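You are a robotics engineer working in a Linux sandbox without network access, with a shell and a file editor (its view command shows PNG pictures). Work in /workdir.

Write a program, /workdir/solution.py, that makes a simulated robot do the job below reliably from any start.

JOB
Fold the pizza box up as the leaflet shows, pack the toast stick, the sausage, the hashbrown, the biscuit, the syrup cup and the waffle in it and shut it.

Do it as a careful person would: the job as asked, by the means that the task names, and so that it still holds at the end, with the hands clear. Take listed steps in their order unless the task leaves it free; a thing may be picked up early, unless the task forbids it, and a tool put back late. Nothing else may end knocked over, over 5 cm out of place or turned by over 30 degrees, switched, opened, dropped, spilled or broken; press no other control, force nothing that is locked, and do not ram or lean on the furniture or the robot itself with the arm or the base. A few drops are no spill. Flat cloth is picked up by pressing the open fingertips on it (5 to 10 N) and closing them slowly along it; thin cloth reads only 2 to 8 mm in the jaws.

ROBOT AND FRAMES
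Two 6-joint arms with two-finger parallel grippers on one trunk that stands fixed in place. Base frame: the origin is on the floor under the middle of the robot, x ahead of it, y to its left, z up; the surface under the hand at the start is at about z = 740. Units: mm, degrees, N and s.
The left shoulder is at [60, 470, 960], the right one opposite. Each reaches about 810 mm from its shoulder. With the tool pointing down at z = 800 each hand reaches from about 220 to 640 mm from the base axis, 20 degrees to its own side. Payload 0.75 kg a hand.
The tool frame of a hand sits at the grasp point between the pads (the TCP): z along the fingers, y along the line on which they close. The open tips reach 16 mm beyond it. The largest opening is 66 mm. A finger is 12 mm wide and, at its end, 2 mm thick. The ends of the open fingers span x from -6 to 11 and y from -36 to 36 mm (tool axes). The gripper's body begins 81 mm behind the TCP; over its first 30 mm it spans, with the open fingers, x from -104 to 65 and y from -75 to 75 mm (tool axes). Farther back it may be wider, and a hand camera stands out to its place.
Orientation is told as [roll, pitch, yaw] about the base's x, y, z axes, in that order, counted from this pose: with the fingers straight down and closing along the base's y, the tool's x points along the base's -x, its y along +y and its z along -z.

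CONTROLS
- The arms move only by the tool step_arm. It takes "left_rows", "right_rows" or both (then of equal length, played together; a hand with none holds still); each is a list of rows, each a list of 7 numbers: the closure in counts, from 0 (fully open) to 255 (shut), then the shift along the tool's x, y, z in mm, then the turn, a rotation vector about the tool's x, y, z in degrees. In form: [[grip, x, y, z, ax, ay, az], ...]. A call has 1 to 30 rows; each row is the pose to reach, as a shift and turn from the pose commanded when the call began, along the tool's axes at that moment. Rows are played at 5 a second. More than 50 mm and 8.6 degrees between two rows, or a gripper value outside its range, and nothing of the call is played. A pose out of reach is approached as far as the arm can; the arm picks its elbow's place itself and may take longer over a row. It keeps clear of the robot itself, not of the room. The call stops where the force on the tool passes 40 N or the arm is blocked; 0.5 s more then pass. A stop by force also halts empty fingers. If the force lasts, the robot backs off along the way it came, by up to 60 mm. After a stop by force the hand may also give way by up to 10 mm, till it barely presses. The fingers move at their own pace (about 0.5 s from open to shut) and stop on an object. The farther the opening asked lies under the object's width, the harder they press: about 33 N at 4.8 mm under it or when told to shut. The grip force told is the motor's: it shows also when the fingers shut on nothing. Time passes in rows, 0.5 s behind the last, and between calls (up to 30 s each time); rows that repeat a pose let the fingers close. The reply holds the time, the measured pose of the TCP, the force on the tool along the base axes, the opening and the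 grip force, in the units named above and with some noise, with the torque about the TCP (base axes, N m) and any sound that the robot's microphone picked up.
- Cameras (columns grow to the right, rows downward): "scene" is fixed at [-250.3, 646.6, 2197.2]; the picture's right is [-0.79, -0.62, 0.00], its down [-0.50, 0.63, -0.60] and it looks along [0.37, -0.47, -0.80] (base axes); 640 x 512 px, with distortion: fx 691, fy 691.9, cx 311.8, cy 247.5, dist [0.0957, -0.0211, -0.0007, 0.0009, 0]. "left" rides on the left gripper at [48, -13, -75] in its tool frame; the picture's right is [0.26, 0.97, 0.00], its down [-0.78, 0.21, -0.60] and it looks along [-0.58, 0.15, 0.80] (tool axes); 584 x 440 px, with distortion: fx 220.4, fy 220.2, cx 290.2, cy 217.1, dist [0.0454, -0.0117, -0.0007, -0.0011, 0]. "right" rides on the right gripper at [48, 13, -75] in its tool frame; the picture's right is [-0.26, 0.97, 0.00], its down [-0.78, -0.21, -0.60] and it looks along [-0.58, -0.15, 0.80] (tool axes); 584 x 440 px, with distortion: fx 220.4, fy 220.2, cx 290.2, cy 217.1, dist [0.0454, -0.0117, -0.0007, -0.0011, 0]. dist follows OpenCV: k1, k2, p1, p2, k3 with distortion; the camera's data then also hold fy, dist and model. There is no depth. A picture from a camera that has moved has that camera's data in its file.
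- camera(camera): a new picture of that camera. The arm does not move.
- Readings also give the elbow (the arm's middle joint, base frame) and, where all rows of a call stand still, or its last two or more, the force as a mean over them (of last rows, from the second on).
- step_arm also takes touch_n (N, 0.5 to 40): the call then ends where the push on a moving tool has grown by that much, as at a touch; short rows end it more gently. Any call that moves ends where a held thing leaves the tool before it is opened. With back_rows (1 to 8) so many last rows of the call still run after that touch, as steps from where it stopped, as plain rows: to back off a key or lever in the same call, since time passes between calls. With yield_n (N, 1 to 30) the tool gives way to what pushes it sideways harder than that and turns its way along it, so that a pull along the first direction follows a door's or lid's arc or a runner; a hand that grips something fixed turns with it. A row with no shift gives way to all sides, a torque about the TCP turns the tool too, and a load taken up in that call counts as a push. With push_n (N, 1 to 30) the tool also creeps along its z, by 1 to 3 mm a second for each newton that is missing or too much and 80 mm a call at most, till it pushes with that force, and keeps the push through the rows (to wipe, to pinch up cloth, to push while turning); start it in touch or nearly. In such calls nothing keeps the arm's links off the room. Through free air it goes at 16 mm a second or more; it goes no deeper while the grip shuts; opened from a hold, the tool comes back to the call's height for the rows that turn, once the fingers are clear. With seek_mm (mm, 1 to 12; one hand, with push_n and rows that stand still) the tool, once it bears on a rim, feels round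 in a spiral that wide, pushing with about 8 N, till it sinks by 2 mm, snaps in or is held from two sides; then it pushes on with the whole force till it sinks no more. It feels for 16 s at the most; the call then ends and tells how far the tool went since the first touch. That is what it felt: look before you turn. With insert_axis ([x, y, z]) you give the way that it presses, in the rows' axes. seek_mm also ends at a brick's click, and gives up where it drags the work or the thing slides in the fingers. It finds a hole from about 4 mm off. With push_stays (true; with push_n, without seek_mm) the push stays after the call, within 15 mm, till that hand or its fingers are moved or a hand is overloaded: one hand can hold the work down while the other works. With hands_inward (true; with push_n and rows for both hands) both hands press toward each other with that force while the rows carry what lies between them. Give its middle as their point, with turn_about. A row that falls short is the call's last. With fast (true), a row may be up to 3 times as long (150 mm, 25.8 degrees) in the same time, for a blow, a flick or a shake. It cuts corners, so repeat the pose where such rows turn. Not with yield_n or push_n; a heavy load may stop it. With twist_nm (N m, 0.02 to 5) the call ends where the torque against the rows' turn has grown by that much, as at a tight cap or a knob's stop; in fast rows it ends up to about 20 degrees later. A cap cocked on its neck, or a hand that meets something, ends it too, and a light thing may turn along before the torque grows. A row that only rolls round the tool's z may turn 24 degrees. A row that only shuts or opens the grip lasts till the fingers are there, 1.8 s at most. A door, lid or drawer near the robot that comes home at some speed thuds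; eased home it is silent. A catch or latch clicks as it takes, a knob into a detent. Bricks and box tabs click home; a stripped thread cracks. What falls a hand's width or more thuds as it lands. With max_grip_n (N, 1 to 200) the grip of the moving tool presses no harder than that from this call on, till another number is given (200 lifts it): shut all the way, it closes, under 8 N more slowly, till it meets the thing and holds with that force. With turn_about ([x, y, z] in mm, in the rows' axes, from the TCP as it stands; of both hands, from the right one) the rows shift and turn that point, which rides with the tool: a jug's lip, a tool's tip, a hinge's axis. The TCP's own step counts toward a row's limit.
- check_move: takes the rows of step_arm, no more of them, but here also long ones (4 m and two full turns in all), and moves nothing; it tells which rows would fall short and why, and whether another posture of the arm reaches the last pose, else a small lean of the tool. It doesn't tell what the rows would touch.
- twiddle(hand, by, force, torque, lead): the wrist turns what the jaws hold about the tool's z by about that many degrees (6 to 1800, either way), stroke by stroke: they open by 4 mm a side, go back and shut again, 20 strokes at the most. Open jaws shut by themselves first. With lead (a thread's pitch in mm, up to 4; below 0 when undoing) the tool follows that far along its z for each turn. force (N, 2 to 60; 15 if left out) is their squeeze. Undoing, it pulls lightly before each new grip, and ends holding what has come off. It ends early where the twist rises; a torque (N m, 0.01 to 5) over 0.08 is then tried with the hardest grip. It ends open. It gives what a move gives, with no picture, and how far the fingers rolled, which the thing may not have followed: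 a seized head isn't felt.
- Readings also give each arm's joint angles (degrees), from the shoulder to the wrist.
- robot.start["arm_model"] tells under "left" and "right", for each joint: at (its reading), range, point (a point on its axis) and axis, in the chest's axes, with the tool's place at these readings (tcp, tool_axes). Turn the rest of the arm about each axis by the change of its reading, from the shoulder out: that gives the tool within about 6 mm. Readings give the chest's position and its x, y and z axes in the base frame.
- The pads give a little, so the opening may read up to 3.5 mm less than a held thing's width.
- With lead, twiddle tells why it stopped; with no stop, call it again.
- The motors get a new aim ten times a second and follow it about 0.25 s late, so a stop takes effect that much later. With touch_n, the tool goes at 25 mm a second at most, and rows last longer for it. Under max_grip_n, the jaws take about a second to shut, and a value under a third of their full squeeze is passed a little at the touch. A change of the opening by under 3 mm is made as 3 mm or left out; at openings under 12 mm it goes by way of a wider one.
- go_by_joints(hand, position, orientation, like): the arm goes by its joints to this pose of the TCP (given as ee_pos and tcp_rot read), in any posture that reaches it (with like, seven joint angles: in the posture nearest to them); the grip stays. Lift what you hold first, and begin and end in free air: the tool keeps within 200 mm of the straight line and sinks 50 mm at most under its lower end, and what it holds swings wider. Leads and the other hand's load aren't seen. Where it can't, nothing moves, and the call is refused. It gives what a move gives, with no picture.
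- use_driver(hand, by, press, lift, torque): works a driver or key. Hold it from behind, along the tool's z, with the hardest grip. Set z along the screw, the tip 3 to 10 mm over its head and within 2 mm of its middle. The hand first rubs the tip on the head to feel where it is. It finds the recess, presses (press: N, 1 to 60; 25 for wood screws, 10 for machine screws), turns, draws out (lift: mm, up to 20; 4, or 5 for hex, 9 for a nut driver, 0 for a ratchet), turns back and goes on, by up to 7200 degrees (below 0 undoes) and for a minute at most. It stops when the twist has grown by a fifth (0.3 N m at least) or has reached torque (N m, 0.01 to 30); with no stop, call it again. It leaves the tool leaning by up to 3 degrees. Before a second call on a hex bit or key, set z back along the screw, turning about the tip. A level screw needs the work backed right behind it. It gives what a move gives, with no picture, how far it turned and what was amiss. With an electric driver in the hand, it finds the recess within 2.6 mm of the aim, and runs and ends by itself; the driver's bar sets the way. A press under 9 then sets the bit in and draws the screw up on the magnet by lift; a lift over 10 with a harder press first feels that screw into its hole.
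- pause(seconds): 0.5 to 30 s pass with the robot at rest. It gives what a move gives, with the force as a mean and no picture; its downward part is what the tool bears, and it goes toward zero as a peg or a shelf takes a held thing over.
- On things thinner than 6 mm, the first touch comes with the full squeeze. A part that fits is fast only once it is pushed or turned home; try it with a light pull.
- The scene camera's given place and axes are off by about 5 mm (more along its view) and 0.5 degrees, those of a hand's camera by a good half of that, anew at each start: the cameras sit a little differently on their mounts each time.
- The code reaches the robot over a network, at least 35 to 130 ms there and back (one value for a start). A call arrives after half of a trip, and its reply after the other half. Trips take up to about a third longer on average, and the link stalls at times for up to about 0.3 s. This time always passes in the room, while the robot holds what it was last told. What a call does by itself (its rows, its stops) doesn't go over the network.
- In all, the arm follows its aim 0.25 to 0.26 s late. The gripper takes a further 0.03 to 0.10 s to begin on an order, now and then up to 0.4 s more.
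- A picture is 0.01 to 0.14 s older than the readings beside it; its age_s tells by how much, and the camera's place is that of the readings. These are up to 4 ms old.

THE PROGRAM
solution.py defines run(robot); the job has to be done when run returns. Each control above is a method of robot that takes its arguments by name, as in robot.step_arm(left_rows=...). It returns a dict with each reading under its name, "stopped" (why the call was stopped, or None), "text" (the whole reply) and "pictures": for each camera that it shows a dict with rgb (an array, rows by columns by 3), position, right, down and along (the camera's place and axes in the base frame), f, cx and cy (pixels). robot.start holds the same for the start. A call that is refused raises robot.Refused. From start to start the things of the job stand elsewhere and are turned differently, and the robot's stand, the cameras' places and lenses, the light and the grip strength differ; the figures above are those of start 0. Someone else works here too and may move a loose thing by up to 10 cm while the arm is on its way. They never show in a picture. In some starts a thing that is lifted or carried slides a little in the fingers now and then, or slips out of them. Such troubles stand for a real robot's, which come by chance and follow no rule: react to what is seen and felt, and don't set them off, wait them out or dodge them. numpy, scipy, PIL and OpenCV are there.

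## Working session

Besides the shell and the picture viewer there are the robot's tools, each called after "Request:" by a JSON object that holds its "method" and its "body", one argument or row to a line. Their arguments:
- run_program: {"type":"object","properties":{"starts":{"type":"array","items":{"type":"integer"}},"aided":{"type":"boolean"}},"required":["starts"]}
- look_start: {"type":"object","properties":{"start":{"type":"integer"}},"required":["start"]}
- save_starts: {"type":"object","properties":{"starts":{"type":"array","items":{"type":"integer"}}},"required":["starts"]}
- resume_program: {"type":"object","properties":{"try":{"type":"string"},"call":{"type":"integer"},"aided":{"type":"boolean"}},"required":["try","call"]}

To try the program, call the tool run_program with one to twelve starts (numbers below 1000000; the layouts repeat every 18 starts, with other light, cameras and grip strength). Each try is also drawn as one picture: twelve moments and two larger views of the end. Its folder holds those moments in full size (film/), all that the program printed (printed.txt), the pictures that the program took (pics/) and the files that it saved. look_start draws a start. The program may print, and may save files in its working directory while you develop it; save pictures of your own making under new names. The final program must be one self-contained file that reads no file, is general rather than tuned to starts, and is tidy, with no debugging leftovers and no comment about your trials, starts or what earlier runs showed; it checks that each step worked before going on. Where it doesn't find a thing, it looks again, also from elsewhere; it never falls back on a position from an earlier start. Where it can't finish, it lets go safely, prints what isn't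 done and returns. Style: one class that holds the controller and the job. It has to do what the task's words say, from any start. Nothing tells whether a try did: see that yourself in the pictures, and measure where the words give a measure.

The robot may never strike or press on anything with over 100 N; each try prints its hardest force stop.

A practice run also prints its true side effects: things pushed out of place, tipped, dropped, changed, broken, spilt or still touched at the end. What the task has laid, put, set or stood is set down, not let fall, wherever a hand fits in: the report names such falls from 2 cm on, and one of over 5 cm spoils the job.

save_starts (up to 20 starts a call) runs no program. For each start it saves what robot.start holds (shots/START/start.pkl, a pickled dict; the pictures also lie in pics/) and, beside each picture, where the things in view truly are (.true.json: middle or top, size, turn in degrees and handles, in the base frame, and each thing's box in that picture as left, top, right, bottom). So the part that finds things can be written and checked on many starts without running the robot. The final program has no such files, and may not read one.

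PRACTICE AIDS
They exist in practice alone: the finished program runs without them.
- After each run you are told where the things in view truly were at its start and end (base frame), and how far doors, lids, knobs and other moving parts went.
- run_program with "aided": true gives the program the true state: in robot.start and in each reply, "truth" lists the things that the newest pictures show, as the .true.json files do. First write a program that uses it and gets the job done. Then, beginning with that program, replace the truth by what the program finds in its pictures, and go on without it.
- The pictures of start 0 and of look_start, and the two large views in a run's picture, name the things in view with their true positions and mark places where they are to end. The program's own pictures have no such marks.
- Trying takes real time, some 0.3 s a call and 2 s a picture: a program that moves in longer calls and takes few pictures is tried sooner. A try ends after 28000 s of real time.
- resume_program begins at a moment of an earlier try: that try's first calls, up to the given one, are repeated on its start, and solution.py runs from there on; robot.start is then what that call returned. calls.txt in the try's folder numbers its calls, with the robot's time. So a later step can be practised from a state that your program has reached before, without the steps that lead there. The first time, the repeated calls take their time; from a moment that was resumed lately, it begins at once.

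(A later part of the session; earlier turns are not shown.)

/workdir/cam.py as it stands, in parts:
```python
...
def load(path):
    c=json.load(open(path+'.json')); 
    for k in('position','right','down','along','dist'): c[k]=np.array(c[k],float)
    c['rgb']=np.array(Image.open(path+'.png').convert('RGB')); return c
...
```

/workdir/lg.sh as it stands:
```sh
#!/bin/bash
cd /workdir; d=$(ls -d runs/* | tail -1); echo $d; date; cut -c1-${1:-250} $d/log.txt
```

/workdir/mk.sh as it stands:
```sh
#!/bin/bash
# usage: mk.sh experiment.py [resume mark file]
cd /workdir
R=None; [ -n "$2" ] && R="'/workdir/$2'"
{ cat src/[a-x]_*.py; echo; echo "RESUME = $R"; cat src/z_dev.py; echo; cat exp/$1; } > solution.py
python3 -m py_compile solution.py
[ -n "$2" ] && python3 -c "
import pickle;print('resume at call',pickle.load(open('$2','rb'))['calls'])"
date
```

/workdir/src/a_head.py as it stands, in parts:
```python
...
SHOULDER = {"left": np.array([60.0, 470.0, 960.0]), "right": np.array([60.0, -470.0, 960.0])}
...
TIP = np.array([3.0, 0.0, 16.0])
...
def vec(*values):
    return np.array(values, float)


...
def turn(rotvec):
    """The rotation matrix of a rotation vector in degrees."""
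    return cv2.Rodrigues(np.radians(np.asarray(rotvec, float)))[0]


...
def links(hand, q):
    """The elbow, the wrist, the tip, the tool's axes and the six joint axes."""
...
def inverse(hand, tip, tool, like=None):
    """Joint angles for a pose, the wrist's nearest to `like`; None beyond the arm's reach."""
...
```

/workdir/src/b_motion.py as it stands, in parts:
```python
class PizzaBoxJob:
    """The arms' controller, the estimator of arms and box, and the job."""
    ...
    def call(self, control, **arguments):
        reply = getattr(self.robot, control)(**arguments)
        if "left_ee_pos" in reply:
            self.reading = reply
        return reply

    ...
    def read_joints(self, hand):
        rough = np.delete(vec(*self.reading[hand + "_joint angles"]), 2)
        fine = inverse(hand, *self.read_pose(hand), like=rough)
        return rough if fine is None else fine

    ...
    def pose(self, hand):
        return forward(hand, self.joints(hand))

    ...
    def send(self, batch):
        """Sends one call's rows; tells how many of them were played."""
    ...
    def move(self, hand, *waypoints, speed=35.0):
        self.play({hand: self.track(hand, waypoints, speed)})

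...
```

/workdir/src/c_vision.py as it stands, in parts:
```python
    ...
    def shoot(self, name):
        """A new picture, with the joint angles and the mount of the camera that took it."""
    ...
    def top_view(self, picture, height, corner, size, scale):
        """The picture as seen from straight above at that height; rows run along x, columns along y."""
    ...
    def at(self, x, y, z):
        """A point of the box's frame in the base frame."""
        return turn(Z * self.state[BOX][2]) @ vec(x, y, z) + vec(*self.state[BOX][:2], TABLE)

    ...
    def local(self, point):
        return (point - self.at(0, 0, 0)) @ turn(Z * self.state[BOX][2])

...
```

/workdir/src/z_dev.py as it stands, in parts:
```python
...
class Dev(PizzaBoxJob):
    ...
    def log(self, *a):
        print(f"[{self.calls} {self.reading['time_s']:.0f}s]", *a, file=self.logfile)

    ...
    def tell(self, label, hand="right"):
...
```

```bash
cd /workdir && cat runs/017_start5/log.txt | cut -c1-260; ls runs/017_start5 runs/017_start5/pics | head -80; cat shots/5/pics/000_scene.true.json | head -150
```

```text
[26 32s] pin tip [-121.8    0.1    2. ] err [0.8 0.1 0.2] w 61.9 gf 0.0 F [-2.1 -1.9 12.3] box (422, -227, 741, 8, 0) 
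[27 32s] pinch tip [-120.4    0.1    1.9] err [-0.9  0.1  0. ] w 57.5 gf 7.3 F [-4.8 -1.8 14.4] box (421, -227, 741, 8, 0) 
[28 36s] rolled tip [-110.8   -0.4   23. ] err [-1.2 -0.4 -0.3] w 52.9 gf 5.0 F [-7.7 -2.7 17.6] box (421, -227, 741, 8, 0) near=51
[30 39s] back tip [-123.6    0.8    2.1] err [-1.6  0.8  0.2] w 62.1 gf 0.0 F [-0.9  1.7  8.5] box (424, -226, 741, 8, 0) near=21
[31 40s] pinch tip [-119.    -0.1    2. ] err [-3.7 -0.1 -0. ] w 51.2 gf 0.1 F [-10.8  -2.9  22.5] box (423, -226, 741, 8, 0) near=21
[32 43s] rolled tip [-108.5    0.1   20.2] err [-1.   0.1 -1. ] w 44.9 gf 6.0 F [-7.6 -4.8 14.2] box (424, -226, 741, 8, 0) near=68
[34 46s] back tip [-120.7    1.8    1.9] err [1.3 1.8 0.1] w 62.1 gf 0.6 F [2.5 3.1 5.1] box (427, -225, 741, 7, 0) near=31
[35 48s] NOTE ['stopped in row 7 (right hand): the held thing left the tool; the commanded pose is now the measured one']
[37 52s] leant tip [-88.1   2.3   5. ] err [ 3.8  2.3 -0.7] w 2.7 gf 25.2 F [-6.4 -1.2 10.1] box (428, -223, 742, 7, 0) near=126
[38 54s] raised tip [-109.1   -0.     2.6] err [ 1.8 -0.  -0. ] w 40.0 gf 0.7 F [3.  2.3 3.2] box (428, -225, 741, 8, 0) near=63
[41 58s] pin 2 tip [-77.1  -1.4   3.1] err [-1.5 -1.4  0.1] w 64.9 gf 0.1 F [-7.5 -3.1 18.7] box (429, -226, 741, 8, 0) near=63
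[42 62s] swept tip [-52.6   0.4  15.1] err [-2.4  0.4  8.2] w 17.7 gf 7.7 F [-5.3 -1.9 22. ] box (434, -225, 741, 6, 0) near=143 NBE=-14 NFE=-14
[43 65s] back up tip [-74.3  -0.5   3. ] err [ 1.3 -0.5 -0. ] w 66.0 gf 0.0 F [4.8 2.1 5.8] box (433, -227, 741, 7, 0) near=77
[46 68s] sync [ 431.  -231.     6.4] {'near': 77}
[46 68s] MARK near call 46
[48 69s] look mid 138 [ 430.7 -231.2    6.6] [ 431. -228.    7.] [ 0.   0.   0.1 -0.1 -0.  -0. ] {'near': (77, 77)}
[55 76s] pin tip [119.5 -29.7   0.5] err [-3.   0.3 -1.3] w 62.1 gf 0.1 F [-2.4 -2.  17.6] box (430, -228, 741, 7, 0) near=77
[56 77s] pinch tip [117.2 -30.5   1.2] err [ 0.1 -0.5 -0.7] w 60.2 gf 6.6 F [8.1 1.9 5.5] box (428, -228, 741, 7, 0) far=1 near=77
[57 82s] rolled tip [ 97.5 -30.   11.9] err [-10.8  -0.  -12.4] w 15.3 gf 0.0 F [-0.2  1.2  1.6] box (429, -229, 741, 6, 0) far=2 near=77
[57 82s] Traceback (most recent call last):
  File "solution.py", line 805, in run
    experiment(job)
    ~~~~~~~~~~^^^^^
  File "solution.py", line 818, in experiment
    j.stand_up("far", -30, -1, 53.2, 168)
    ~~~~~~~~~~^^^^^^^^^^^^^^^^^^^^^^^^^^^
  File "solution.py", line 654, in stand_up
    crease = self.raise_panel(self.crease(name, along, side), length)
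  File "solution.py", line 627, in raise_panel
    raise Failed("the panel's edge slipped")
<run_path>.Failed: the panel's edge slipped

[57 82s] MARK end call 57
runs/017_start5:
calls.txt
film
film.png
log.txt
mark_end.pkl
mark_near.pkl
ov_0048_mid.png
pics
printed.txt
shot0046.pkl
shot0048.pkl
solution.py

runs/017_start5/pics:
059_scene.json
059_scene.png
061_right.json
061_right.png
{"time_s": 0.0, "things": [{"name": "pizza box", "centre": [422.0, -227.0, 741.0], "size": [193.0, 203.0, 3.0], "yaw": -172.0, "tilt": 0, "foot_top_z": [740.0, 743.0], "box": [262, 179, 384, 275]}, {"name": "toast stick", "centre": [284.0, 95.0, 762.0], "size": [99.0, 27.0, 20.0], "yaw": -84.0, "tilt": 0, "foot_top_z": [752.0, 772.0], "box": [154, 298, 205, 325]}, {"name": "pizza box inside", "top": [422.0, -229.0, 743.0], "size": [166.0, 166.0], "yaw": -172.0}, {"name": "sausage", "centre": [343.0, 110.0, 762.0], "size": [85.0, 20.0, 20.0], "yaw": -89.0, "tilt": 0, "foot_top_z": [752.0, 772.0], "box": [146, 275, 189, 293]}, {"name": "hashbrown", "centre": [420.0, 151.0, 760.0], "size": [80.0, 48.0, 17.0], "yaw": 2.0, "tilt": 0, "foot_top_z": [752.0, 769.0], "box": [128, 232, 157, 272]}, {"name": "biscuit", "centre": [427.0, 61.0, 764.0], "size": [51.0, 51.0, 24.0], "yaw": -86.0, "tilt": 0, "foot_top_z": [752.0, 776.0], "box": [171, 226, 197, 252]}, {"name": "syrup cup", "centre": [514.0, 158.0, 763.0], "size": [46.0, 46.0, 22.0], "yaw": -86.0, "tilt": 0, "foot_top_z": [752.0, 774.0], "box": [118, 196, 141, 218]}, {"name": "waffle", "centre": [513.0, 68.0, 760.0], "size": [55.0, 55.0, 17.0], "yaw": -83.0, "tilt": 0, "foot_top_z": [752.0, 769.0], "box": [157, 183, 191, 217]}, {"name": "pizza box left side", "centre": [544.0, -211.0, 741.0], "moves": "turns", "axis": [0.13, -0.99, 0.0], "pivot":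 [517.0, -214.0, 741.0], "now": 0.0, "shut_open": [90.0, 0.0], "box": [254, 154, 313, 189]}, {"name": "pizza box back wall", "centre": [438.0, -354.0, 741.0], "moves": "turns", "axis": [-0.99, -0.13, 0.0], "pivot": [435.0, -328.0, 741.0], "now": -0.0, "shut_open": [90.0, 0.0], "box": [367, 151, 408, 243]}, {"name": "pizza box right side", "centre": [299.0, -243.0, 741.0], "moves": "turns", "axis": [-0.13, 0.99, 0.0], "pivot": [326.0, -240.0, 741.0], "now": 0.0, "shut_open": [90.0, 0.0], "box": [292, 243, 391, 298]}, {"name": "pizza box front wall", "centre": [405.0, -100.0, 741.0], "moves": "turns", "axis": [0.99, 0.13, 0.0], "pivot": [408.0, -126.0, 741.0], "now": -0.0, "shut_open": [90.0, 0.0], "box": [237, 189, 291, 284]}, {"name": "pizza box left back ear", "centre": [560.0, -337.0, 741.0], "handles": [[553.0, -361.0, 741.0]], "moves": "turns", "axis": [-0.99, -0.13, 0.0], "pivot": [557.0, -308.0, 741.0], "now": 0.0, "shut_open": [90.0, 0.0], "box": [352, 132, 376, 151]}, {"name": "pizza box wall top", "centre": [401.0, -70.0, 741.0], "moves": "turns", "axis": [0.99, 0.13, 0.0], "pivot": [401.0, -74.0, 741.0], "now": -0.0, "shut_open": [90.0, 0.0], "box": [235, 199, 266, 283]}, {"name": "pizza box left front ear", "centre": [527.0, -85.0, 741.0], "handles": [[513.0, -63.0, 741.0]], "moves": "turns", "axis": [0.99, 0.13, 0.0], "pivot": [531.0, -114.0, 741.0], "now": -0.0, "shut_open": [90.0, 0.0], "box": [230, 167, 263, 197]}, {"name": "pizza box right back ear", "centre": [316.0, -370.0, 741.0], "handles": [[323.0, -391.0, 741.0]], "moves": "turns", "axis": [-0.99, -0.13, 0.0], "pivot": [312.0, -341.0, 741.0], "now": 0.0, "shut_open": [90.0, 0.0], "box": [383, 236, 416, 266]}]}
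```

View /workdir/start0/pics/000_scene.png

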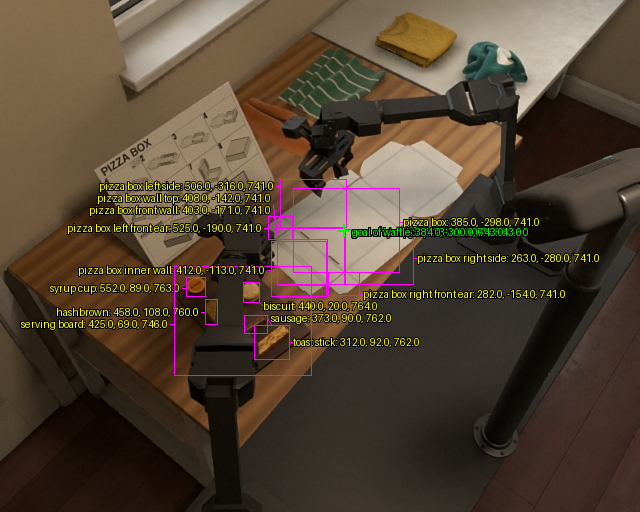

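```bash
cd /workdir && ls v | head -100; ls pics; sed -n 1,80p runs/017_start5/calls.txt | cut -c1-200 | tail -20; cat runs/017_start5/printed.txt | head
```

```text
a.png
geo.py
mosaic.png
res.pkl
scenes0.png
scenes1.png
scenes2.png
t1.py
t2.py
t3.py
t4.py
t5.py
t6.py
t7.py
38 54.1 s step_arm
39 55.1 s step_arm
40 56.9 s step_arm
41 57.7 s step_arm
42 62.0 s step_arm
43 65.4 s step_arm
44 66.4 s step_arm
45 68.0 s step_arm
46 68.1 s camera
47 69.1 s step_arm
48 69.2 s camera
49 71.1 s step_arm
50 72.1 s step_arm
51 72.9 s step_arm
52 73.7 s step_arm
53 74.6 s step_arm
54 75.4 s step_arm
55 76.5 s step_arm
56 77.4 s step_arm
57 81.8 s step_arm
Traceback (most recent call last):
  File "solution.py", line 805, in run
    experiment(job)
    ~~~~~~~~~~^^^^^
  File "solution.py", line 818, in experiment
    j.stand_up("far", -30, -1, 53.2, 168)
    ~~~~~~~~~~^^^^^^^^^^^^^^^^^^^^^^^^^^^
  File "solution.py", line 654, in stand_up
    crease = self.raise_panel(self.crease(name, along, side), length)
  File "solution.py", line 627, in raise_panel
```

```bash
cd /workdir && ls runs/002_start0/pics runs/003_start1/pics runs/004_start1/pics | head -80; cat v/t7.py | head -40
```

```text
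runs/002_start0/pics:
000_left.json
000_left.png
000_right.json
000_right.png
000_scene.json
000_scene.png
003_right.json
003_right.png
006_right.json
006_right.png
008_right.json
008_right.png
010_right.json
010_right.png
012_right.json
012_right.png
015_right.json
015_right.png
017_right.json
017_right.png
018_scene.json
018_scene.png

runs/003_start1/pics:
000_left.json
000_left.png
000_right.json
000_right.png
000_scene.json
000_scene.png
002_left.json
002_left.png
005_left.json
005_left.png
007_left.json
007_left.png
009_left.json
009_left.png
014_right.json
014_right.png
016_right.json
016_right.png
018_right.json
018_right.png
020_right.json
020_right.png

runs/004_start1/pics:
000_left.json
000_left.png
000_right.json
000_right.png
000_scene.json
000_scene.png
003_left.json
003_left.png
006_left.json
006_left.png
008_left.json
008_left.png
010_left.json
010_left.png
016_right.json
016_right.png
018_right.json
018_right.png
020_right.json
020_right.png
022_right.json
022_right.png
import sys,pickle,time,json; sys.path.insert(0,'/workdir')
exec(''.join(open('/workdir/src/'+f).read() for f in('a_head.py','b_motion.py','c_vision.py')))
np.set_printoptions(suppress=True,precision=1,linewidth=200)
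class Rb: pass
for i in range(18):
    r=Rb(); r.start=pickle.load(open(f'/workdir/shots/{i}/start.pkl','rb')); j=PizzaBoxJob(r)
    p=dict(r.start['pictures']['scene'],name='scene'); t=time.time()
    sc=j.find_blank(p); a=j.state[BOX].copy(); t1=time.time(); n=j.observe(p).sum()
    T=json.load(open(f'/workdir/shots/{i}/pics/000_scene.true.json'))['things'][0]; tr=np.r_[T['centre'][:2],wrap(T['yaw']-180)]
    print(i,round(float(sc),2),a-tr,j.state[BOX]-tr,n,round(t1-t,1),round(time.time()-t1,1))
```

View /workdir/runs/017_start5/film.png

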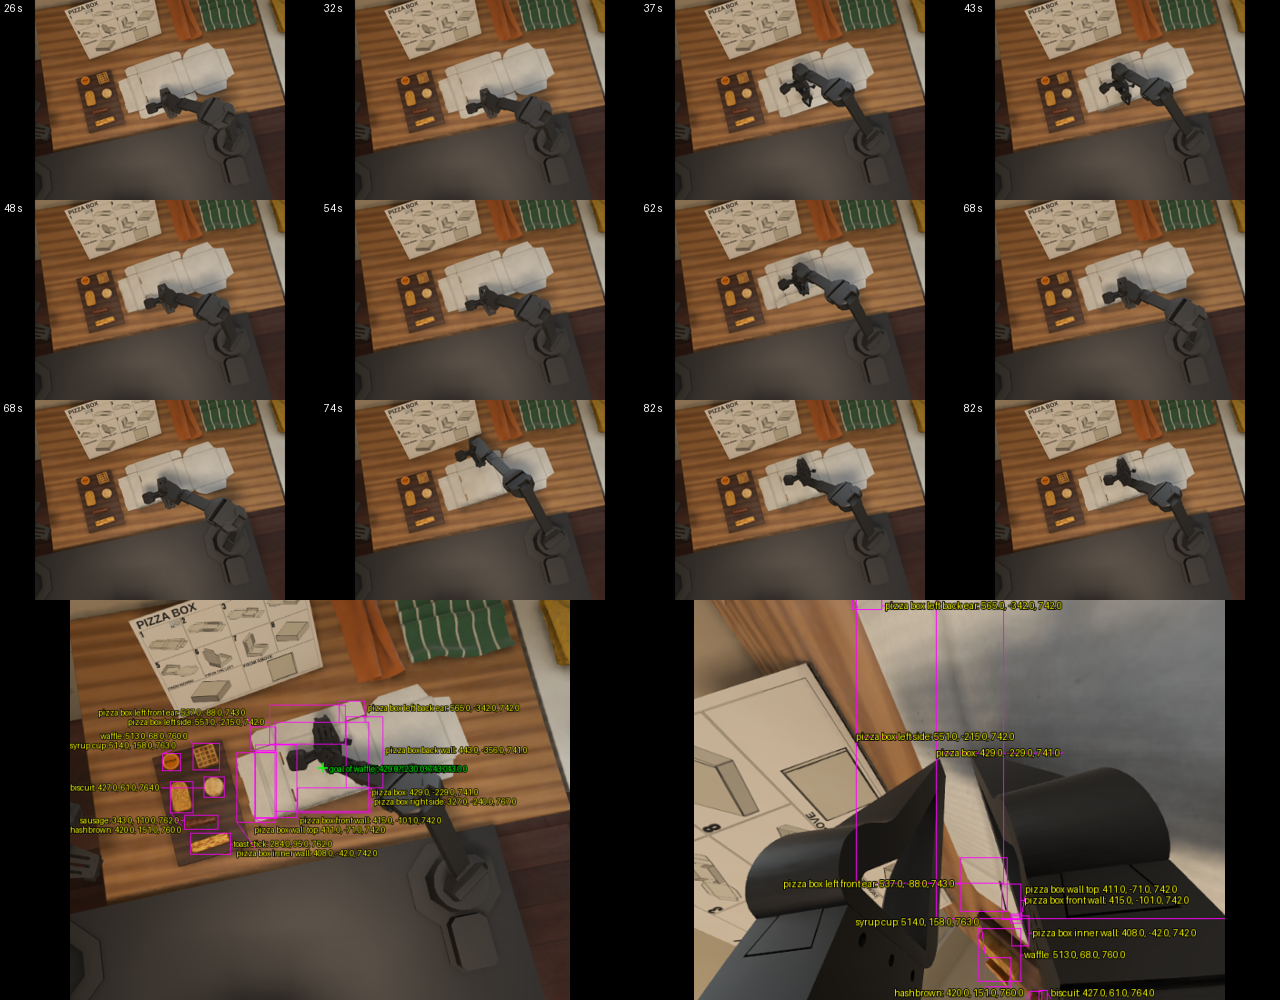

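```bash
cd /workdir && cat > exp/e6.py <<'EOF'
def experiment(j):
    h = "right"
    data = []
    def raw(tip, tool, label, rows=1):
        j.send([{h: (tip, tool, 66)}] * rows)
        q = j.read_joints(h); qc = inverse(h, tip, tool, like=q)
        f = vec(*j.reading[h + "_contact_force"]); t = vec(*j.reading[h + "_ft_torque"])
        e, w, p, r, axes = links(h, q)
        tcp = p - r @ TIP
        piv = np.array([SHOULDER[h]] * 2 + [e] + [w] * 3)
        tau = -(np.cross(axes, tcp - piv) @ f / 1000 + axes @ t)
        data.append((label, qc, q, f, t, tau))
        j.log(label, "tip", j.local(j.pose(h)[0]), "F", f, "dq", np.round((qc - q) * 100), "tau", np.round(tau * 100))
    j.move(h, (j.at(-90, 0, 60), j.tool((0, 0, -1), -X)), speed=45)
    for x in (100,):
        j.move(h, (j.at(x - 60, 0, 40), j.tool((0, 0, -1), -X)), speed=45)
        tip, tool = j.command[h]
        for dz in (-4, -8, -12, -12, -11, -10, -8, -6, -4, -2, 0, 4, 8, 8):
            raw(tip + Z * dz, tool, f"free z {dz}")
        j.call("pause", seconds=3)
        raw(tip + Z * 8, tool, "after pause")
        for dx in (4, 8, 12, 10, 8, 6, 4, 0, -4, -8):
            raw(tip + Z * 8 + X * dx, tool, f"free x {dx}")
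        raw(tip, tool, "mid")
        for dz in (-30, -36, -39, -42, -45, -48, -51, -54, -57, -54, -51, -48, -45, -42, -39, -36, -33, -30):
            raw(tip + Z * dz, tool, f"press {dz}")
        raw(tip + Z * -36, tool, "near")
        r = j.call("step_arm", right_rows=[[0, 0, 0, 0, 0, 0, 0]] * 10, push_n=12)
        j.log(r["text"][:700]); j.tell("push12")
        r = j.call("step_arm", right_rows=[[0, 0, 0, 0, 0, 0, 0]] * 3)
        j.tell("after")
    pickle.dump(data, open("id.pkl", "wb"))
EOF
./mk.sh e6.py runs/007_start5/mark_above.pkl
```

```text
resume at call 21
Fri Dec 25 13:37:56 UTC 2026
```

Request:
{"method": "resume_program", "body": {
  "try": "007_start5",
  "call": 21,
  "aided": true
}}

```text
start 5: the program ran to its end; ended at 73 s after 50 calls; force stops 0; side effects: go box is still touched; picture: runs/018_start5/film.png
truly, at the start (base frame, mm): pizza box middle [422.0, -227.0, 741.0], turned -172.0 degrees; toast stick middle [284.0, 95.0, 762.0], turned -84.0 degrees; pizza box inside top [422.0, -229.0, 743.0], turned -172.0 degrees; sausage middle [343.0, 110.0, 762.0], turned -89.0 degrees; hashbrown middle [420.0, 151.0, 760.0], turned 2.0 degrees; biscuit middle [427.0, 61.0, 764.0], turned -86.0 degrees; syrup cup middle [514.0, 158.0, 763.0], turned -86.0 degrees; waffle middle [513.0, 68.0, 760.0], turned -83.0 degrees; pizza box left side middle [544.0, -211.0, 741.0], turned to 0.0 degrees (shut 90.0, open 0.0); pizza box back wall middle [438.0, -354.0, 741.0], turned to -0.0 degrees (shut 90.0, open 0.0); pizza box right side middle [299.0, -243.0, 741.0], turned to 0.0 degrees (shut 90.0, open 0.0); pizza box front wall middle [405.0, -100.0, 741.0], turned to -0.0 degrees (shut 90.0, open 0.0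); pizza box left back ear middle [560.0, -337.0, 741.0], turned to 0.0 degrees (shut 90.0, open 0.0); pizza box wall top middle [401.0, -70.0, 741.0], turned to -0.0 degrees (shut 90.0, open 0.0); pizza box left front ear middle [527.0, -85.0, 741.0], turned to -0.0 degrees (shut 90.0, open 0.0); pizza box right back ear middle [316.0, -370.0, 741.0], turned to 0.0 degrees (shut 90.0, open 0.0)
truly, at the end (base frame, mm): pizza box middle [422.0, -227.0, 741.0], turned -172.0 degrees; toast stick middle [284.0, 95.0, 762.0], turned -84.0 degrees; pizza box inside top [422.0, -228.0, 743.0], turned -172.0 degrees; sausage middle [343.0, 110.0, 762.0], turned -89.0 degrees; hashbrown middle [420.0, 151.0, 760.0], turned 2.0 degrees; biscuit middle [427.0, 61.0, 764.0], turned -86.0 degrees; syrup cup middle [514.0, 158.0, 763.0], turned -86.0 degrees; waffle middle [513.0, 68.0, 760.0], turned -83.0 degrees; pizza box left side middle [544.0, -211.0, 742.0], turned to 0.0 degrees (shut 90.0, open 0.0); pizza box front wall middle [405.0, -100.0, 741.0], turned to 0.0 degrees (shut 90.0, open 0.0); pizza box back wall middle [439.0, -354.0, 741.0], turned to 0.0 degrees (shut 90.0, open 0.0); pizza box left front ear middle [527.0, -84.0, 742.0], turned to 0.0 degrees (shut 90.0, open 0.0); pizza box left back ear middle [561.0, -337.0, 742.0], turned to 0.0 degrees (shut 90.0, open 0.0); pizza box wall top middle [401.0, -70.0, 742.0], turned to -0.0 degrees (shut 90.0, open 0.0); pizza box right side middle [300.0, -243.0, 742.0], turned to 0.0 degrees (shut 90.0, open 0.0); pizza box inner wall middle [397.0, -41.0, 742.0], turned to -0.0 degrees (shut 90.0, open 0.0)
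truly, parts that move: pizza box left side turns from 90 (shut) to 0 (open) degrees: 0 at the start, 0 to 0 on the way, 0 at the end; pizza box back wall turns from 90 (shut) to 0 (open) degrees: -0 at the start, -0 to -0 on the way, 0 at the end; pizza box right side turns from 90 (shut) to 0 (open) degrees: 0 at the start, 0 to 0 on the way, 0 at the end; pizza box front wall turns from 90 (shut) to 0 (open) degrees: -0 at the start, -0 to -0 on the way, 0 at the end; pizza box left back ear turns from 90 (shut) to 0 (open) degrees: 0 at the start, 0 to 0 on the way, 0 at the end; pizza box wall top turns from 90 (shut) to 0 (open) degrees: -0 at the start, -0 to -0 on the way, -0 at the end; pizza box left front ear turns from 90 (shut) to 0 (open) degrees: -0 at the start, -0 to -0 on the way, 0 at the end; pizza box right back ear turns from 90 (shut) to 0 (open) degrees: 0 at the start, 0 to 0 on the way, 0 at the end
```

```bash
cd /workdir && ./lg.sh 200
```

```text
runs/018_start5
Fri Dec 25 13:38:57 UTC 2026
[24 30s] free z -4 tip [39.3 -2.4 36.7] F [-4.  -1.7  1.3] dq [ -11.  -21. -115.   18.   27.  -14.] tau [ -32.  -19. -137.   -7.  -95.   -0.]
[25 31s] free z -8 tip [39.8 -2.1 34.9] F [-2.6 -0.9  1.1] dq [  -9.    0. -106.   14.    9.  -11.] tau [-34.   0. -80.  -1. -61.   5.]
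[26 32s] free z -12 tip [40.5 -1.6 31.1] F [-1.6 -1.2  0.9] dq [-12.  -6. -90.  19.   8.  -8.] tau [  7.  -1. -62.   7. -49.   0.]
[27 32s] free z -12 tip [40.6 -1.5 31. ] F [-2.3 -0.2  1.9] dq [-13.  -9. -86.  19.   7.  -8.] tau [-51.  46. -40. -12. -50.   2.]
[28 33s] free z -11 tip [40.6 -1.5 31. ] F [-3.2 -2.   1. ] dq [-13. -20. -88.  18.  20.  -7.] tau [  -3.  -15. -115.   10.  -73.    3.]
[29 34s] free z -10 tip [40.7 -1.4 31. ] F [-1.7 -1.4  0.4] dq [-13. -33. -86.  18.  31.  -7.] tau [  8. -15. -68.  13. -40.   6.]
[30 35s] free z -8 tip [40.6 -1.5 31. ] F [-0.7 -0.7 -0.4] dq [-13. -53. -95.  16.  60.  -4.] tau [  6. -26. -37.  11. -10.   6.]
[31 36s] free z -6 tip [39.4 -2.  31. ] F [-3.4 -0.3 -0.3] dq [-10. -79. -91.   7.  41.   5.] tau [ -73.  -57. -113.  -21.  -52.    1.]
[32 36s] free z -4 tip [38.9 -2.3 31.1] F [-1.4  0.2 -0.9] dq [-12. -98. -99.  12.  55.   2.] tau [-42. -52. -54. -12. -13.  -0.]
[33 37s] free z -2 tip [38.6 -2.6 31.4] F [-0.6 -1.  -2.2] dq [ -10. -123.  -90.   13.   49.    4.] tau [  24. -117.  -87.   11.  -15.    1.]
[34 38s] free z 0 tip [38.4 -2.6 32.5] F [-0.9  0.1 -2.1] dq [  -8. -139.  -80.    3.   36.   12.] tau [ -28. -105.  -72.   -2.   -9.    2.]
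[35 39s] free z 4 tip [37.  -3.4 33.1] F [ 0.8  0.6 -3.5] dq [  -7. -177.  -87.    4.   36.   14.] tau [  -6. -136.  -36.    4.   32.    3.]
[36 40s] free z 8 tip [36.8 -3.6 35.7] F [ 0.1 -0.3 -2.3] dq [ -10. -194.  -87.   10.   39.   19.] tau [ 13. -99. -48.   9.  10.   2.]
[37 40s] free z 8 tip [37.2 -3.7 36.4] F [ 1.2  0.6 -2.3] dq [  -2. -188.  -82.   -1.   33.   22.] tau [  8. -81.  -1.   1.  33.  -2.]
[39 45s] after pause tip [38.2 -3.4 37.9] F [ 0.9  0.8 -1.7] dq [  -4. -177.  -68.   10.   26.   12.] tau [-11. -58.   5.  -2.  26.   1.]
[40 46s] free x 4 tip [43.5 -3.5 41.9] F [-1.5 -0.3 -1.8] dq [   2. -124.  -72.   -1.   25.   23.] tau [ -23. -101.  -90.   -5.  -22.   -2.]
[41 46s] free x 8 tip [49.  -2.7 47.5] F [-3.  -1.5 -1.5] dq [ -7. -61. -61.   4.   6.   8.] tau [ -11. -114. -149.   -4.  -57.   -2.]
[42 47s] free x 12 tip [53.5 -2.  50. ] F [-3.4 -1.1  0.8] dq [-15. -28. -66.  -2.  15.   2.] tau [-38.  -3. -93. -14. -59.  -1.]
[43 48s] free x 10 tip [53.1 -2.1 49.5] F [1.2 2.2 0.1] dq [ -6. -64. -11.   5. -19.   6.] tau [-61.  27.  68. -22.  31.  -1.]
[44 49s] free x 8 tip [51.2 -3.1 47.3] F [2.6 1.8 1.3] dq [ 10. -86. -18.  -1.   1.  26.] tau [-11. 106. 141.  -6.  58.   2.]
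[45 50s] free x 6 tip [48.9 -3.5 44.9] F [ 3.   1.  -0.3] dq [  12. -124.   -2.    6.  -13.   16.] tau [37. 26. 96.  5. 54. -3.]
[46 50s] free x 4 tip [46.7 -3.5 42.8] F [ 3.2  1.  -0.3] dq [  17. -148.   -5.   -1.    5.   26.] tau [ 38.  27. 101.  12.  55.   0.]
[47 51s] free x 0 tip [39.9 -3.4 38.9] F [ 3.8  1.8 -2.2] dq [   5. -182.  -35.    5.   11.   24.] tau [ 22. -44.  92.   6.  76.  -1.]
[48 52s] free x -4 tip [36.8 -3.  38.4] F [ 4.2  1.7 -2.2] dq [  11. -201.  -13.    4.    7.   29.] tau [ 36. -36. 106.  12.  84.   1.]
[49 53s] free x -8 tip [33.2 -2.6 38. ] F [ 3.3  2.2 -1.8] dq [  15. -211.   -5.    3.   10.   34.] tau [ -6. -28.  95.  -2.  70.   0.]
[50 54s] mid tip [39.  -0.6 40.4] F [-3.2 -2.2  1.2] dq [ -28.  -33. -100.    3.   17.   -2.] tau [   9.  -14. -121.    7.  -84.   -1.]
[51 54s] press -30 tip [41.2  0.3 12.4] F [-1.2 -1.4  0.5] dq [-26. -41. -40.  20.  -8.  -4.] tau [ 24. -19. -65.  11. -44.   1.]
[52 55s] press -36 tip [41.5  0.7  6.4] F [-2.5 -1.   0.9] dq [-27. -47. -26.  21. -15. -16.] tau [-27. -19. -91.  -2. -63.   3.]
[53 56s] press -39 tip [41.5  0.7  4.2] F [-0.7  0.   2. ] dq [-26. -39. -22.  22. -26. -17.] tau [-23.  75.  15.   1. -20.   5.]
[54 57s] press -42 tip [42.6  1.1  2.8] F [ 0.1 -1.   5.3] dq [-22. -18. -26.  14.  -9.   2.] tau [ 38. 220.  84.  15. -30.   4.]
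[55 58s] press -45 tip [42.6  1.1  2.7] F [-2.5 -1.7  8.3] dq [-22.  17. -26.  17. -44.  -2.] tau [  0. 294.  38.  -6. -99.   3.]
[56 58s] press -48 tip [42.8  1.1  2.6] F [-5.4 -2.4 16.3] dq [-17.  52. -25.   7. -76.  18.] tau [ -43.  585.   82.  -27. -188.   -0.]
[57 59s] press -51 tip [43.   1.1  2.5] F [-6.8 -4.6 25. ] dq [-14.  91. -35.   2. -93.  22.] tau [   6.  918.  163.  -17. -265.    1.]
[58 60s] press -54 tip [43.1  1.2  2.4] F [-8.4 -5.4 28.3] dq [ -14.  125.  -32.    4. -130.   28.] tau [  -3. 1025.  157.  -25. -314.    2.]
[59 61s] press -57 tip [43.   1.6  2.2] F [-12.3  -8.3  33.7] dq [ -16.  165.  -46.   -1. -144.   28.] tau [  11. 1165.   75.  -19. -428.    4.]
[60 62s] press -54 tip [43.1  1.6  2.3] F [-12.1  -7.7  29.2] dq [ -15.  128.  -40.   -4. -112.   43.] tau [  -4.  983.   10.  -20. -398.    1.]
[61 62s] press -51 tip [43.1  1.6  2.3] F [-8.4 -5.  25.4] dq [-15.  91. -39.  -6. -77.  46.] tau [ -19.  918.  122.  -26. -284.    2.]
[62 63s] press -48 tip [43.1  1.6  2.4] F [-6.3 -3.4 21.2] dq [-15.  55. -38.  -8. -42.  50.] tau [ -32.  790.  145.  -25. -214.    5.]
[63 64s] press -45 tip [43.   1.6  2.5] F [-3.8 -2.3 14.8] dq [-16.  21. -40. -11.  -6.  53.] tau [  -9.  560.  120.  -13. -141.    3.]
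[64 65s] press -42 tip [42.9  1.6  2.6] F [-3.9 -1.4  7.2] dq [-15. -17. -34. -18.  17.  50.] tau [-44. 248.  -2. -19. -93.   1.]
[65 66s] press -39 tip [42.8  1.5  2.6] F [ 0.7 -0.4  3.5] dq [-18. -52. -36.  -8.  52.  22.] tau [ 33. 174.  98.   3.   9.   1.]
[66 66s] press -36 tip [41.2  0.5  2.9] F [-0.8  0.7  0.1] dq [-15. -86. -33. -10.  29.  19.] tau [-43.   5.  -4. -21.  -1.  -5.]
[67 67s] press -33 tip [40.1 -0.3  2.9] F [-0.2  0.7 -0.7] dq [ -15. -121.  -36.   -4.   31.   16.] tau [-31. -20.   1. -14.  13.  -1.]
[68 68s] press -30 tip [39.4 -0.7  3. ] F [ 1.5  0.3 -1.5] dq [ -11. -154.  -41.  -16.   51.   30.] tau [ 27. -31.  32.   5.  40.  -0.]
[69 69s] near tip [39.7 -0.5  3.1] F [-0.9  0.7  0.1] dq [-11. -87. -26. -11. -31.  22.] tau [-52. -16. -26. -19. -22.   0.]
[70 71s] time_s: 71.3
left_ee_pos: [259.9, 329.8, 993.5]
left_tcp_rot: [-0.1, -0.4, -20.0]
left_contact_force: [0.0, -0.3, -0.5]
left_mean force: [0.18, -0.23, -0.16]
left_ft_torque: [0.0, -0.01, 0.02]
left_width: 66.0
left_gripper_force: 0.1
left_joint angles: [35.0, -20.5, 0.0, 123.7, 0.0, 76.4, 15.0]
left_elbow: [20.0, 497.9, 1261.9]
right_ee_pos: [462.1, -218.5, 760.7]
right_tcp_rot: [1.1, -3.3, 95.1]
right_contact_force: [-4.5, -2.7, 9.4]
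right_mean force: [-4.5, -2.84, 12.13]
right_ft_torque: [-0.06, 0.26, 0.0]
right_width: 66.0
right_gripper_force: 0.3
right_joint angles: [30.6, 40.5, 0.0, 88.6, 4.4, 50.5, -67.4]
right_elbow: [267.0, -348.0, 1148.8]
right joints allow a turn about the tool's z
[70 71s] push12 tip [42.1  0.6  2.8] err [  2.1   0.6 -37.2] w 66.0 gf 0.3 F [-4.8 -2.1  9.4] box (422, -227, 741, 8, 0) 
[71 72s] after tip [42.2  0.6  2.8] err [  2.2   0.6 -37.2] w 66.0 gf 0.0 F [-4.1 -1.7  7.5] box (422, -227, 741, 8, 0) 
[71 72s] MARK end call 71
```

```bash
cd /workdir && cat > v/lay.py <<'EOF'
import json,glob,numpy as np
L=np.array([60,470.]);R=np.array([60,-470.])
for i in range(18):
    T={}
    for c in ('left','right','scene'):
        for t in json.load(open(f'shots/{i}/pics/000_{c}.true.json'))['things']: T[t['name']]=t
    b=T['pizza box'];bd=T.get('serving board')
    s=f"{i:2d} box {b['centre'][0]:.0f},{b['centre'][1]:.0f} {(b['yaw']%360)-180:4.0f} dL {np.hypot(*(b['centre'][:2]-L)):.0f} dR {np.hypot(*(b['centre'][:2]-R)):.0f} | "
    s+= f"board {bd['centre'][0]:.0f},{bd['centre'][1]:.0f} {bd['yaw']:.0f} | " if bd else "board ? | "
    for n in ('toast stick','sausage','hashbrown','biscuit','syrup cup','waffle'):
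        if n in T:
            c=np.array(T[n]['centre'][:2]); s+=f"{n[:2]} {np.hypot(*(c-L)):.0f}/{np.hypot(*(c-R)):.0f} "
    print(s)
EOF
python3 v/lay.py
```

```text
 0 box 385,-298   -8 dL 834 dR 368 | board 425,69 -102 | to 454/616 sa 492/642 ha 538/702 bi 589/620 sy 622/745 wa 660/664 
 1 box 410,-128  -27 dL 693 dR 489 | board 377,302 3 | to 429/732 sa 382/781 ha 307/840 bi 388/877 sy 271/929 wa 360/955 
 2 box 432,-237  -14 dL 799 dR 439 | board 451,101 69 | to 645/727 sa 593/697 ha 534/643 bi 499/731 sy 452/630 wa 417/719 
 3 box 350,-251   13 dL 777 dR 363 | board 377,187 -39 | to 446/618 sa 422/678 ha 380/765 bi 470/745 sy 392/857 wa 478/831 
 4 box 517,-284  -18 dL 882 dR 493 | board 491,166 170 | to 489/874 sa 515/823 ha 579/766 bi 499/727 sy 626/683 wa 549/648 
 5 box 422,-227    8 dL 785 dR 436 | board ? | to 437/608 sa 458/645 ha 481/718 bi 550/645 sy 551/775 wa 606/703 
 6 box 407,-210    2 dL 763 dR 434 | board 381,177 -165 | to 344/812 sa 396/771 ha 481/735 bi 434/673 sy 560/670 wa 513/609 
 7 box 388,-264   11 dL 804 dR 387 | board 398,154 -78 | to 407/642 sa 424/684 ha 443/760 bi 514/693 sy 510/823 wa 568/757 
 8 box 347,-325   14 dL 845 dR 322 | board 371,76 -26 | to 561/514 sa 519/574 ha 450/653 bi 534/658 sy 419/748 wa 509/744 
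 9 box 427,-320  -23 dL 871 dR 396 | board ? | to 527/543 sa 472/595 ha 389/662 bi 453/690 sy 323/755 wa 403/771 
10 box 387,-380  -25 dL 911 dR 339 | board 411,119 -105 | to 401/664 sa 444/682 ha 498/736 bi 542/650 sy 587/769 wa 616/684 
11 box 486,-276  -14 dL 859 dR 468 | board 472,141 -178 | to 462/833 sa 502/788 ha 578/745 bi 512/690 sy 643/674 wa 578/620 
12 box 543,-251    5 dL 868 dR 530 | board 522,183 -37 | to 546/685 sa 532/745 ha 502/827 bi 591/825 sy 524/922 wa 608/912 
13 box 503,-320  -25 dL 906 dR 468 | board 512,125 17 | to 666/687 sa 609/708 ha 523/726 bi 576/798 sy 446/790 wa 513/851 
14 box 505,-281  -23 dL 873 dR 483 | board 503,142 -39 | to 557/641 sa 542/702 ha 508/784 bi 598/780 sy 526/879 wa 611/867 
15 box 427,-373  -28 dL 919 dR 380 | board 406,15 65 | to 676/628 sa 625/599 ha 574/547 bi 529/636 sy 496/540 wa 452/630 
16 box 391,-163  -34 dL 714 dR 451 | board 406,218 24 | to 530/703 sa 472/729 ha 385/753 bi 432/821 sy 303/821 wa 366/878 
17 box 490,-241  -12 dL 831 dR 487 | board 513,238 -78 | to 426/764 sa 461/810 ha 503/890 bi 557/827 sy 584/958 wa 625/894 
```

View /workdir/v/mosaic.png

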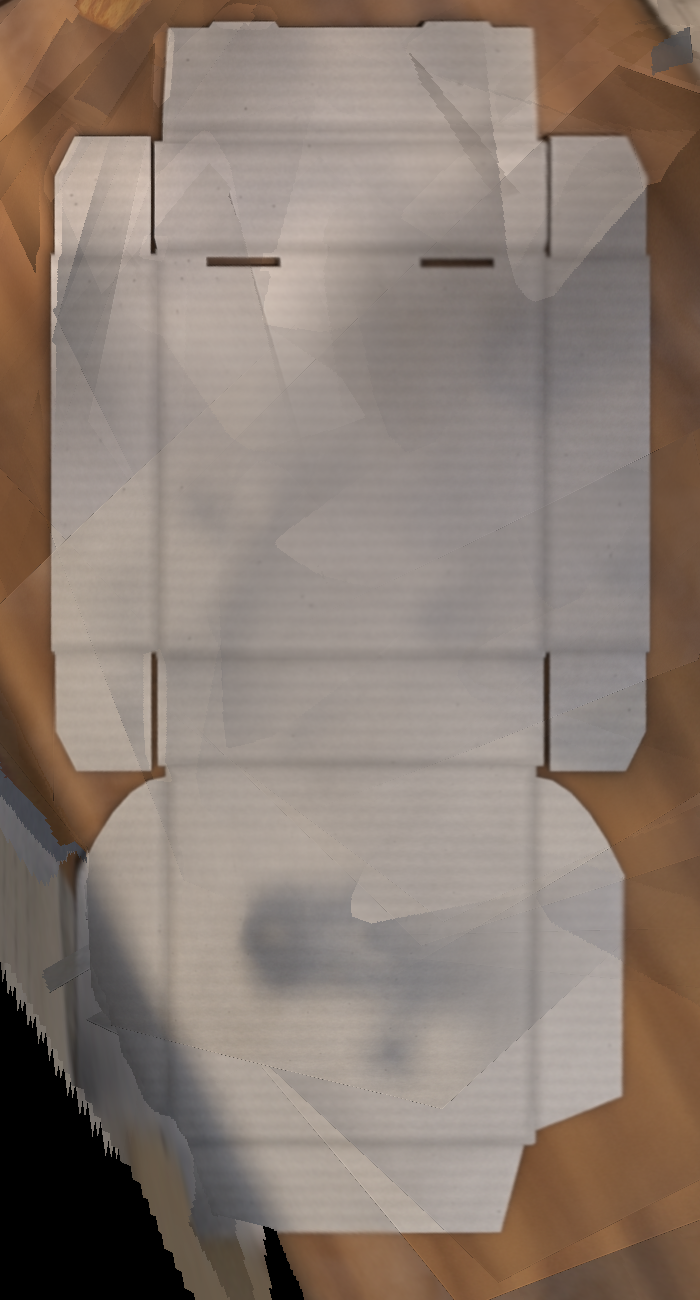

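```bash
cd /workdir && cat > exp/e7.py <<'EOF'
def experiment(j):
    h = "right"
    t = j.tool((0, 0, -1), -Y)
    j.move(h, (j.at(0, -90, 40), j.tool((0, 0, -1), -X)), (j.at(0, -90, 30), t), speed=45)
    j.move(h, (j.at(0, -90, 3), t, 66, -Z * 12), speed=8); j.tell("down")
    p0 = j.at(0, -90, 3)
    for k in range(1, 7):
        j.move(h, (p0 + vec(-8, -18, 0) * k, turn(Z * 6.5 * k) @ t, 66, -Z * 12), speed=10); j.tell("drag")
    j.move(h, (j.pose(h)[0] + Z * 120, j.pose(h)[1]), speed=20)
    j.shoot("scene"); j.tell("end")
EOF
./mk.sh e7.py runs/007_start5/mark_above.pkl
cat > v/tops.py <<'EOF'
import sys,pickle,time,json; sys.path.insert(0,'/workdir')
exec(''.join(open('/workdir/src/'+f).read() for f in('a_head.py','b_motion.py','c_vision.py')))
class Rb: pass
ims=[]
for i in range(18):
    r=Rb(); r.start=pickle.load(open(f'/workdir/shots/{i}/start.pkl','rb')); j=PizzaBoxJob(r)
    p=dict(r.start['pictures']['scene'],name='scene')
    s=4.
    v=j.top_view(p,740,vec(50,-950),(850,1850),s).copy()
    for c,rr,col in (((60,470),600,(0,255,0)),((60,470),720,(0,128,0)),((60,-470),600,(0,255,255))):
        cv2.circle(v,(int((c[1]+950)/s),int((c[0]-50)/s)),int(rr/s),col,1)
    v=np.ascontiguousarray(v[::-1,::-1]); cv2.putText(v,str(i),(5,18),0,.6,(255,255,0),2)
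    ims.append(v)
cv2.imwrite('v/a.png',np.vstack([np.hstack(ims[k:k+3]) for k in range(0,18,3)])[...,::-1])
EOF
python3 v/tops.py
```

```text
resume at call 21
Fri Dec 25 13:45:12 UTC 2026
```

Request:
{"method": "resume_program", "body": {
  "try": "007_start5",
  "call": 21,
  "aided": true
}}

```text
start 5: the program ran to its end; ended at 33 s after 2 calls; force stops 0; side effects: go box is still touched; picture: runs/019_start5/film.png
truly, at the start (base frame, mm): pizza box middle [422.0, -227.0, 741.0], turned -172.0 degrees; toast stick middle [284.0, 95.0, 762.0], turned -84.0 degrees; pizza box inside top [422.0, -229.0, 743.0], turned -172.0 degrees; sausage middle [343.0, 110.0, 762.0], turned -89.0 degrees; hashbrown middle [420.0, 151.0, 760.0], turned 2.0 degrees; biscuit middle [427.0, 61.0, 764.0], turned -86.0 degrees; syrup cup middle [514.0, 158.0, 763.0], turned -86.0 degrees; waffle middle [513.0, 68.0, 760.0], turned -83.0 degrees; pizza box left side middle [544.0, -211.0, 741.0], turned to 0.0 degrees (shut 90.0, open 0.0); pizza box back wall middle [438.0, -354.0, 741.0], turned to -0.0 degrees (shut 90.0, open 0.0); pizza box right side middle [299.0, -243.0, 741.0], turned to 0.0 degrees (shut 90.0, open 0.0); pizza box front wall middle [405.0, -100.0, 741.0], turned to -0.0 degrees (shut 90.0, open 0.0); pizza box left back ear middle [560.0, -337.0, 741.0], turned to 0.0 degrees (shut 90.0, open 0.0); pizza box wall top middle [401.0, -70.0, 741.0], turned to -0.0 degrees (shut 90.0, open 0.0); pizza box left front ear middle [527.0, -85.0, 741.0], turned to -0.0 degrees (shut 90.0, open 0.0); pizza box right back ear middle [316.0, -370.0, 741.0], turned to 0.0 degrees (shut 90.0, open 0.0)
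truly, at the end (base frame, mm): pizza box middle [422.0, -227.0, 741.0], turned -172.0 degrees; toast stick middle [284.0, 95.0, 762.0], turned -84.0 degrees; pizza box inside top [422.0, -229.0, 743.0], turned -172.0 degrees; sausage middle [343.0, 110.0, 762.0], turned -89.0 degrees; hashbrown middle [420.0, 151.0, 760.0], turned 2.0 degrees; biscuit middle [427.0, 61.0, 764.0], turned -86.0 degrees; syrup cup middle [514.0, 158.0, 763.0], turned -86.0 degrees; waffle middle [513.0, 68.0, 760.0], turned -83.0 degrees; pizza box back wall middle [438.0, -354.0, 741.0], turned to 0.0 degrees (shut 90.0, open 0.0); pizza box right back ear middle [316.0, -370.0, 741.0], turned to 0.0 degrees (shut 90.0, open 0.0); pizza box left back ear middle [560.0, -337.0, 741.0], turned to 0.0 degrees (shut 90.0, open 0.0); pizza box right side middle [299.0, -243.0, 741.0], turned to 0.0 degrees (shut 90.0, open 0.0); pizza box left side middle [544.0, -211.0, 741.0], turned to 0.0 degrees (shut 90.0, open 0.0); pizza box lid middle [454.0, -476.0, 741.0], turned to -0.0 degrees (shut 90.0, open 0.0); pizza box right lid wing middle [343.0, -494.0, 741.0], turned to 0.0 degrees (shut 90.0, open 0.0); pizza box left lid wing middle [567.0, -465.0, 741.0], turned to 0.0 degrees (shut 90.0, open 0.0)
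truly, parts that move: pizza box left side turns from 90 (shut) to 0 (open) degrees: 0 at the start, 0 to 0 on the way, 0 at the end; pizza box back wall turns from 90 (shut) to 0 (open) degrees: -0 at the start, -0 to -0 on the way, 0 at the end; pizza box right side turns from 90 (shut) to 0 (open) degrees: 0 at the start, 0 to 0 on the way, 0 at the end; pizza box front wall turns from 90 (shut) to 0 (open) degrees: -0 at the start, -0 to -0 on the way, -0 at the end; pizza box left back ear turns from 90 (shut) to 0 (open) degrees: 0 at the start, 0 to 0 on the way, 0 at the end; pizza box wall top turns from 90 (shut) to 0 (open) degrees: -0 at the start, -0 to -0 on the way, -0 at the end; pizza box left front ear turns from 90 (shut) to 0 (open) degrees: -0 at the start, -0 to -0 on the way, -0 at the end; pizza box right back ear turns from 90 (shut) to 0 (open) degrees: 0 at the start, 0 to 0 on the way, 0 at the end
experiment(job)
    ~~~~~~~~~~^^^^^
  File "solution.py", line 818, in experiment
    j.move(h, (p0 + vec(-8, -18, 0) * k, turn(Z * 6.5 * k) @ t, 66, -Z * 12), speed=10); j.tell("drag")
    ~~~~~~^^^^^^^^^^^^^^^^^^^^^^^^^^^^^^^^^^^^^^^^^^^^^^^^^^^^^^^^^^^^^^^^^^^^^^^^^^^^^
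  File "solution.py", line 349, in move
    self.play({hand: self.track(hand, waypoints, speed)})
                     ~~~~~~~~~~^^^^^^^^^^^^^^^^^^^^^^^^
  File "solution.py", line 343, in track
    raise Failed(f"the {hand} hand can't reach {np.round(tip)}")
<run_path>.Failed: the right hand can't reach [ 425. -337.  743.]
```

```bash
cd /workdir && ./lg.sh 200
```

```text
runs/019_start5
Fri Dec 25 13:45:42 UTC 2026
[23 32s] down tip [ -4.2 -92.6   1.9] err [-4.2 -2.6 -1.1] w 65.6 gf 0.1 F [-4.4 -1.5 16.7] box (422, -227, 741, 8, 0) 
[23 32s] Traceback (most recent call last):
  File "solution.py", line 805, in run
    experiment(job)
    ~~~~~~~~~~^^^^^
  File "solution.py", line 818, in experiment
    j.move(h, (p0 + vec(-8, -18, 0) * k, turn(Z * 6.5 * k) @ t, 66, -Z * 12), speed=10); j.tell("drag")
    ~~~~~~^^^^^^^^^^^^^^^^^^^^^^^^^^^^^^^^^^^^^^^^^^^^^^^^^^^^^^^^^^^^^^^^^^^^^^^^^^^^^
  File "solution.py", line 349, in move
    self.play({hand: self.track(hand, waypoints, speed)})
                     ~~~~~~~~~~^^^^^^^^^^^^^^^^^^^^^^^^
  File "solution.py", line 343, in track
    raise Failed(f"the {hand} hand can't reach {np.round(tip)}")
<run_path>.Failed: the right hand can't reach [ 425. -337.  743.]

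[23 32s] MARK end call 23
```

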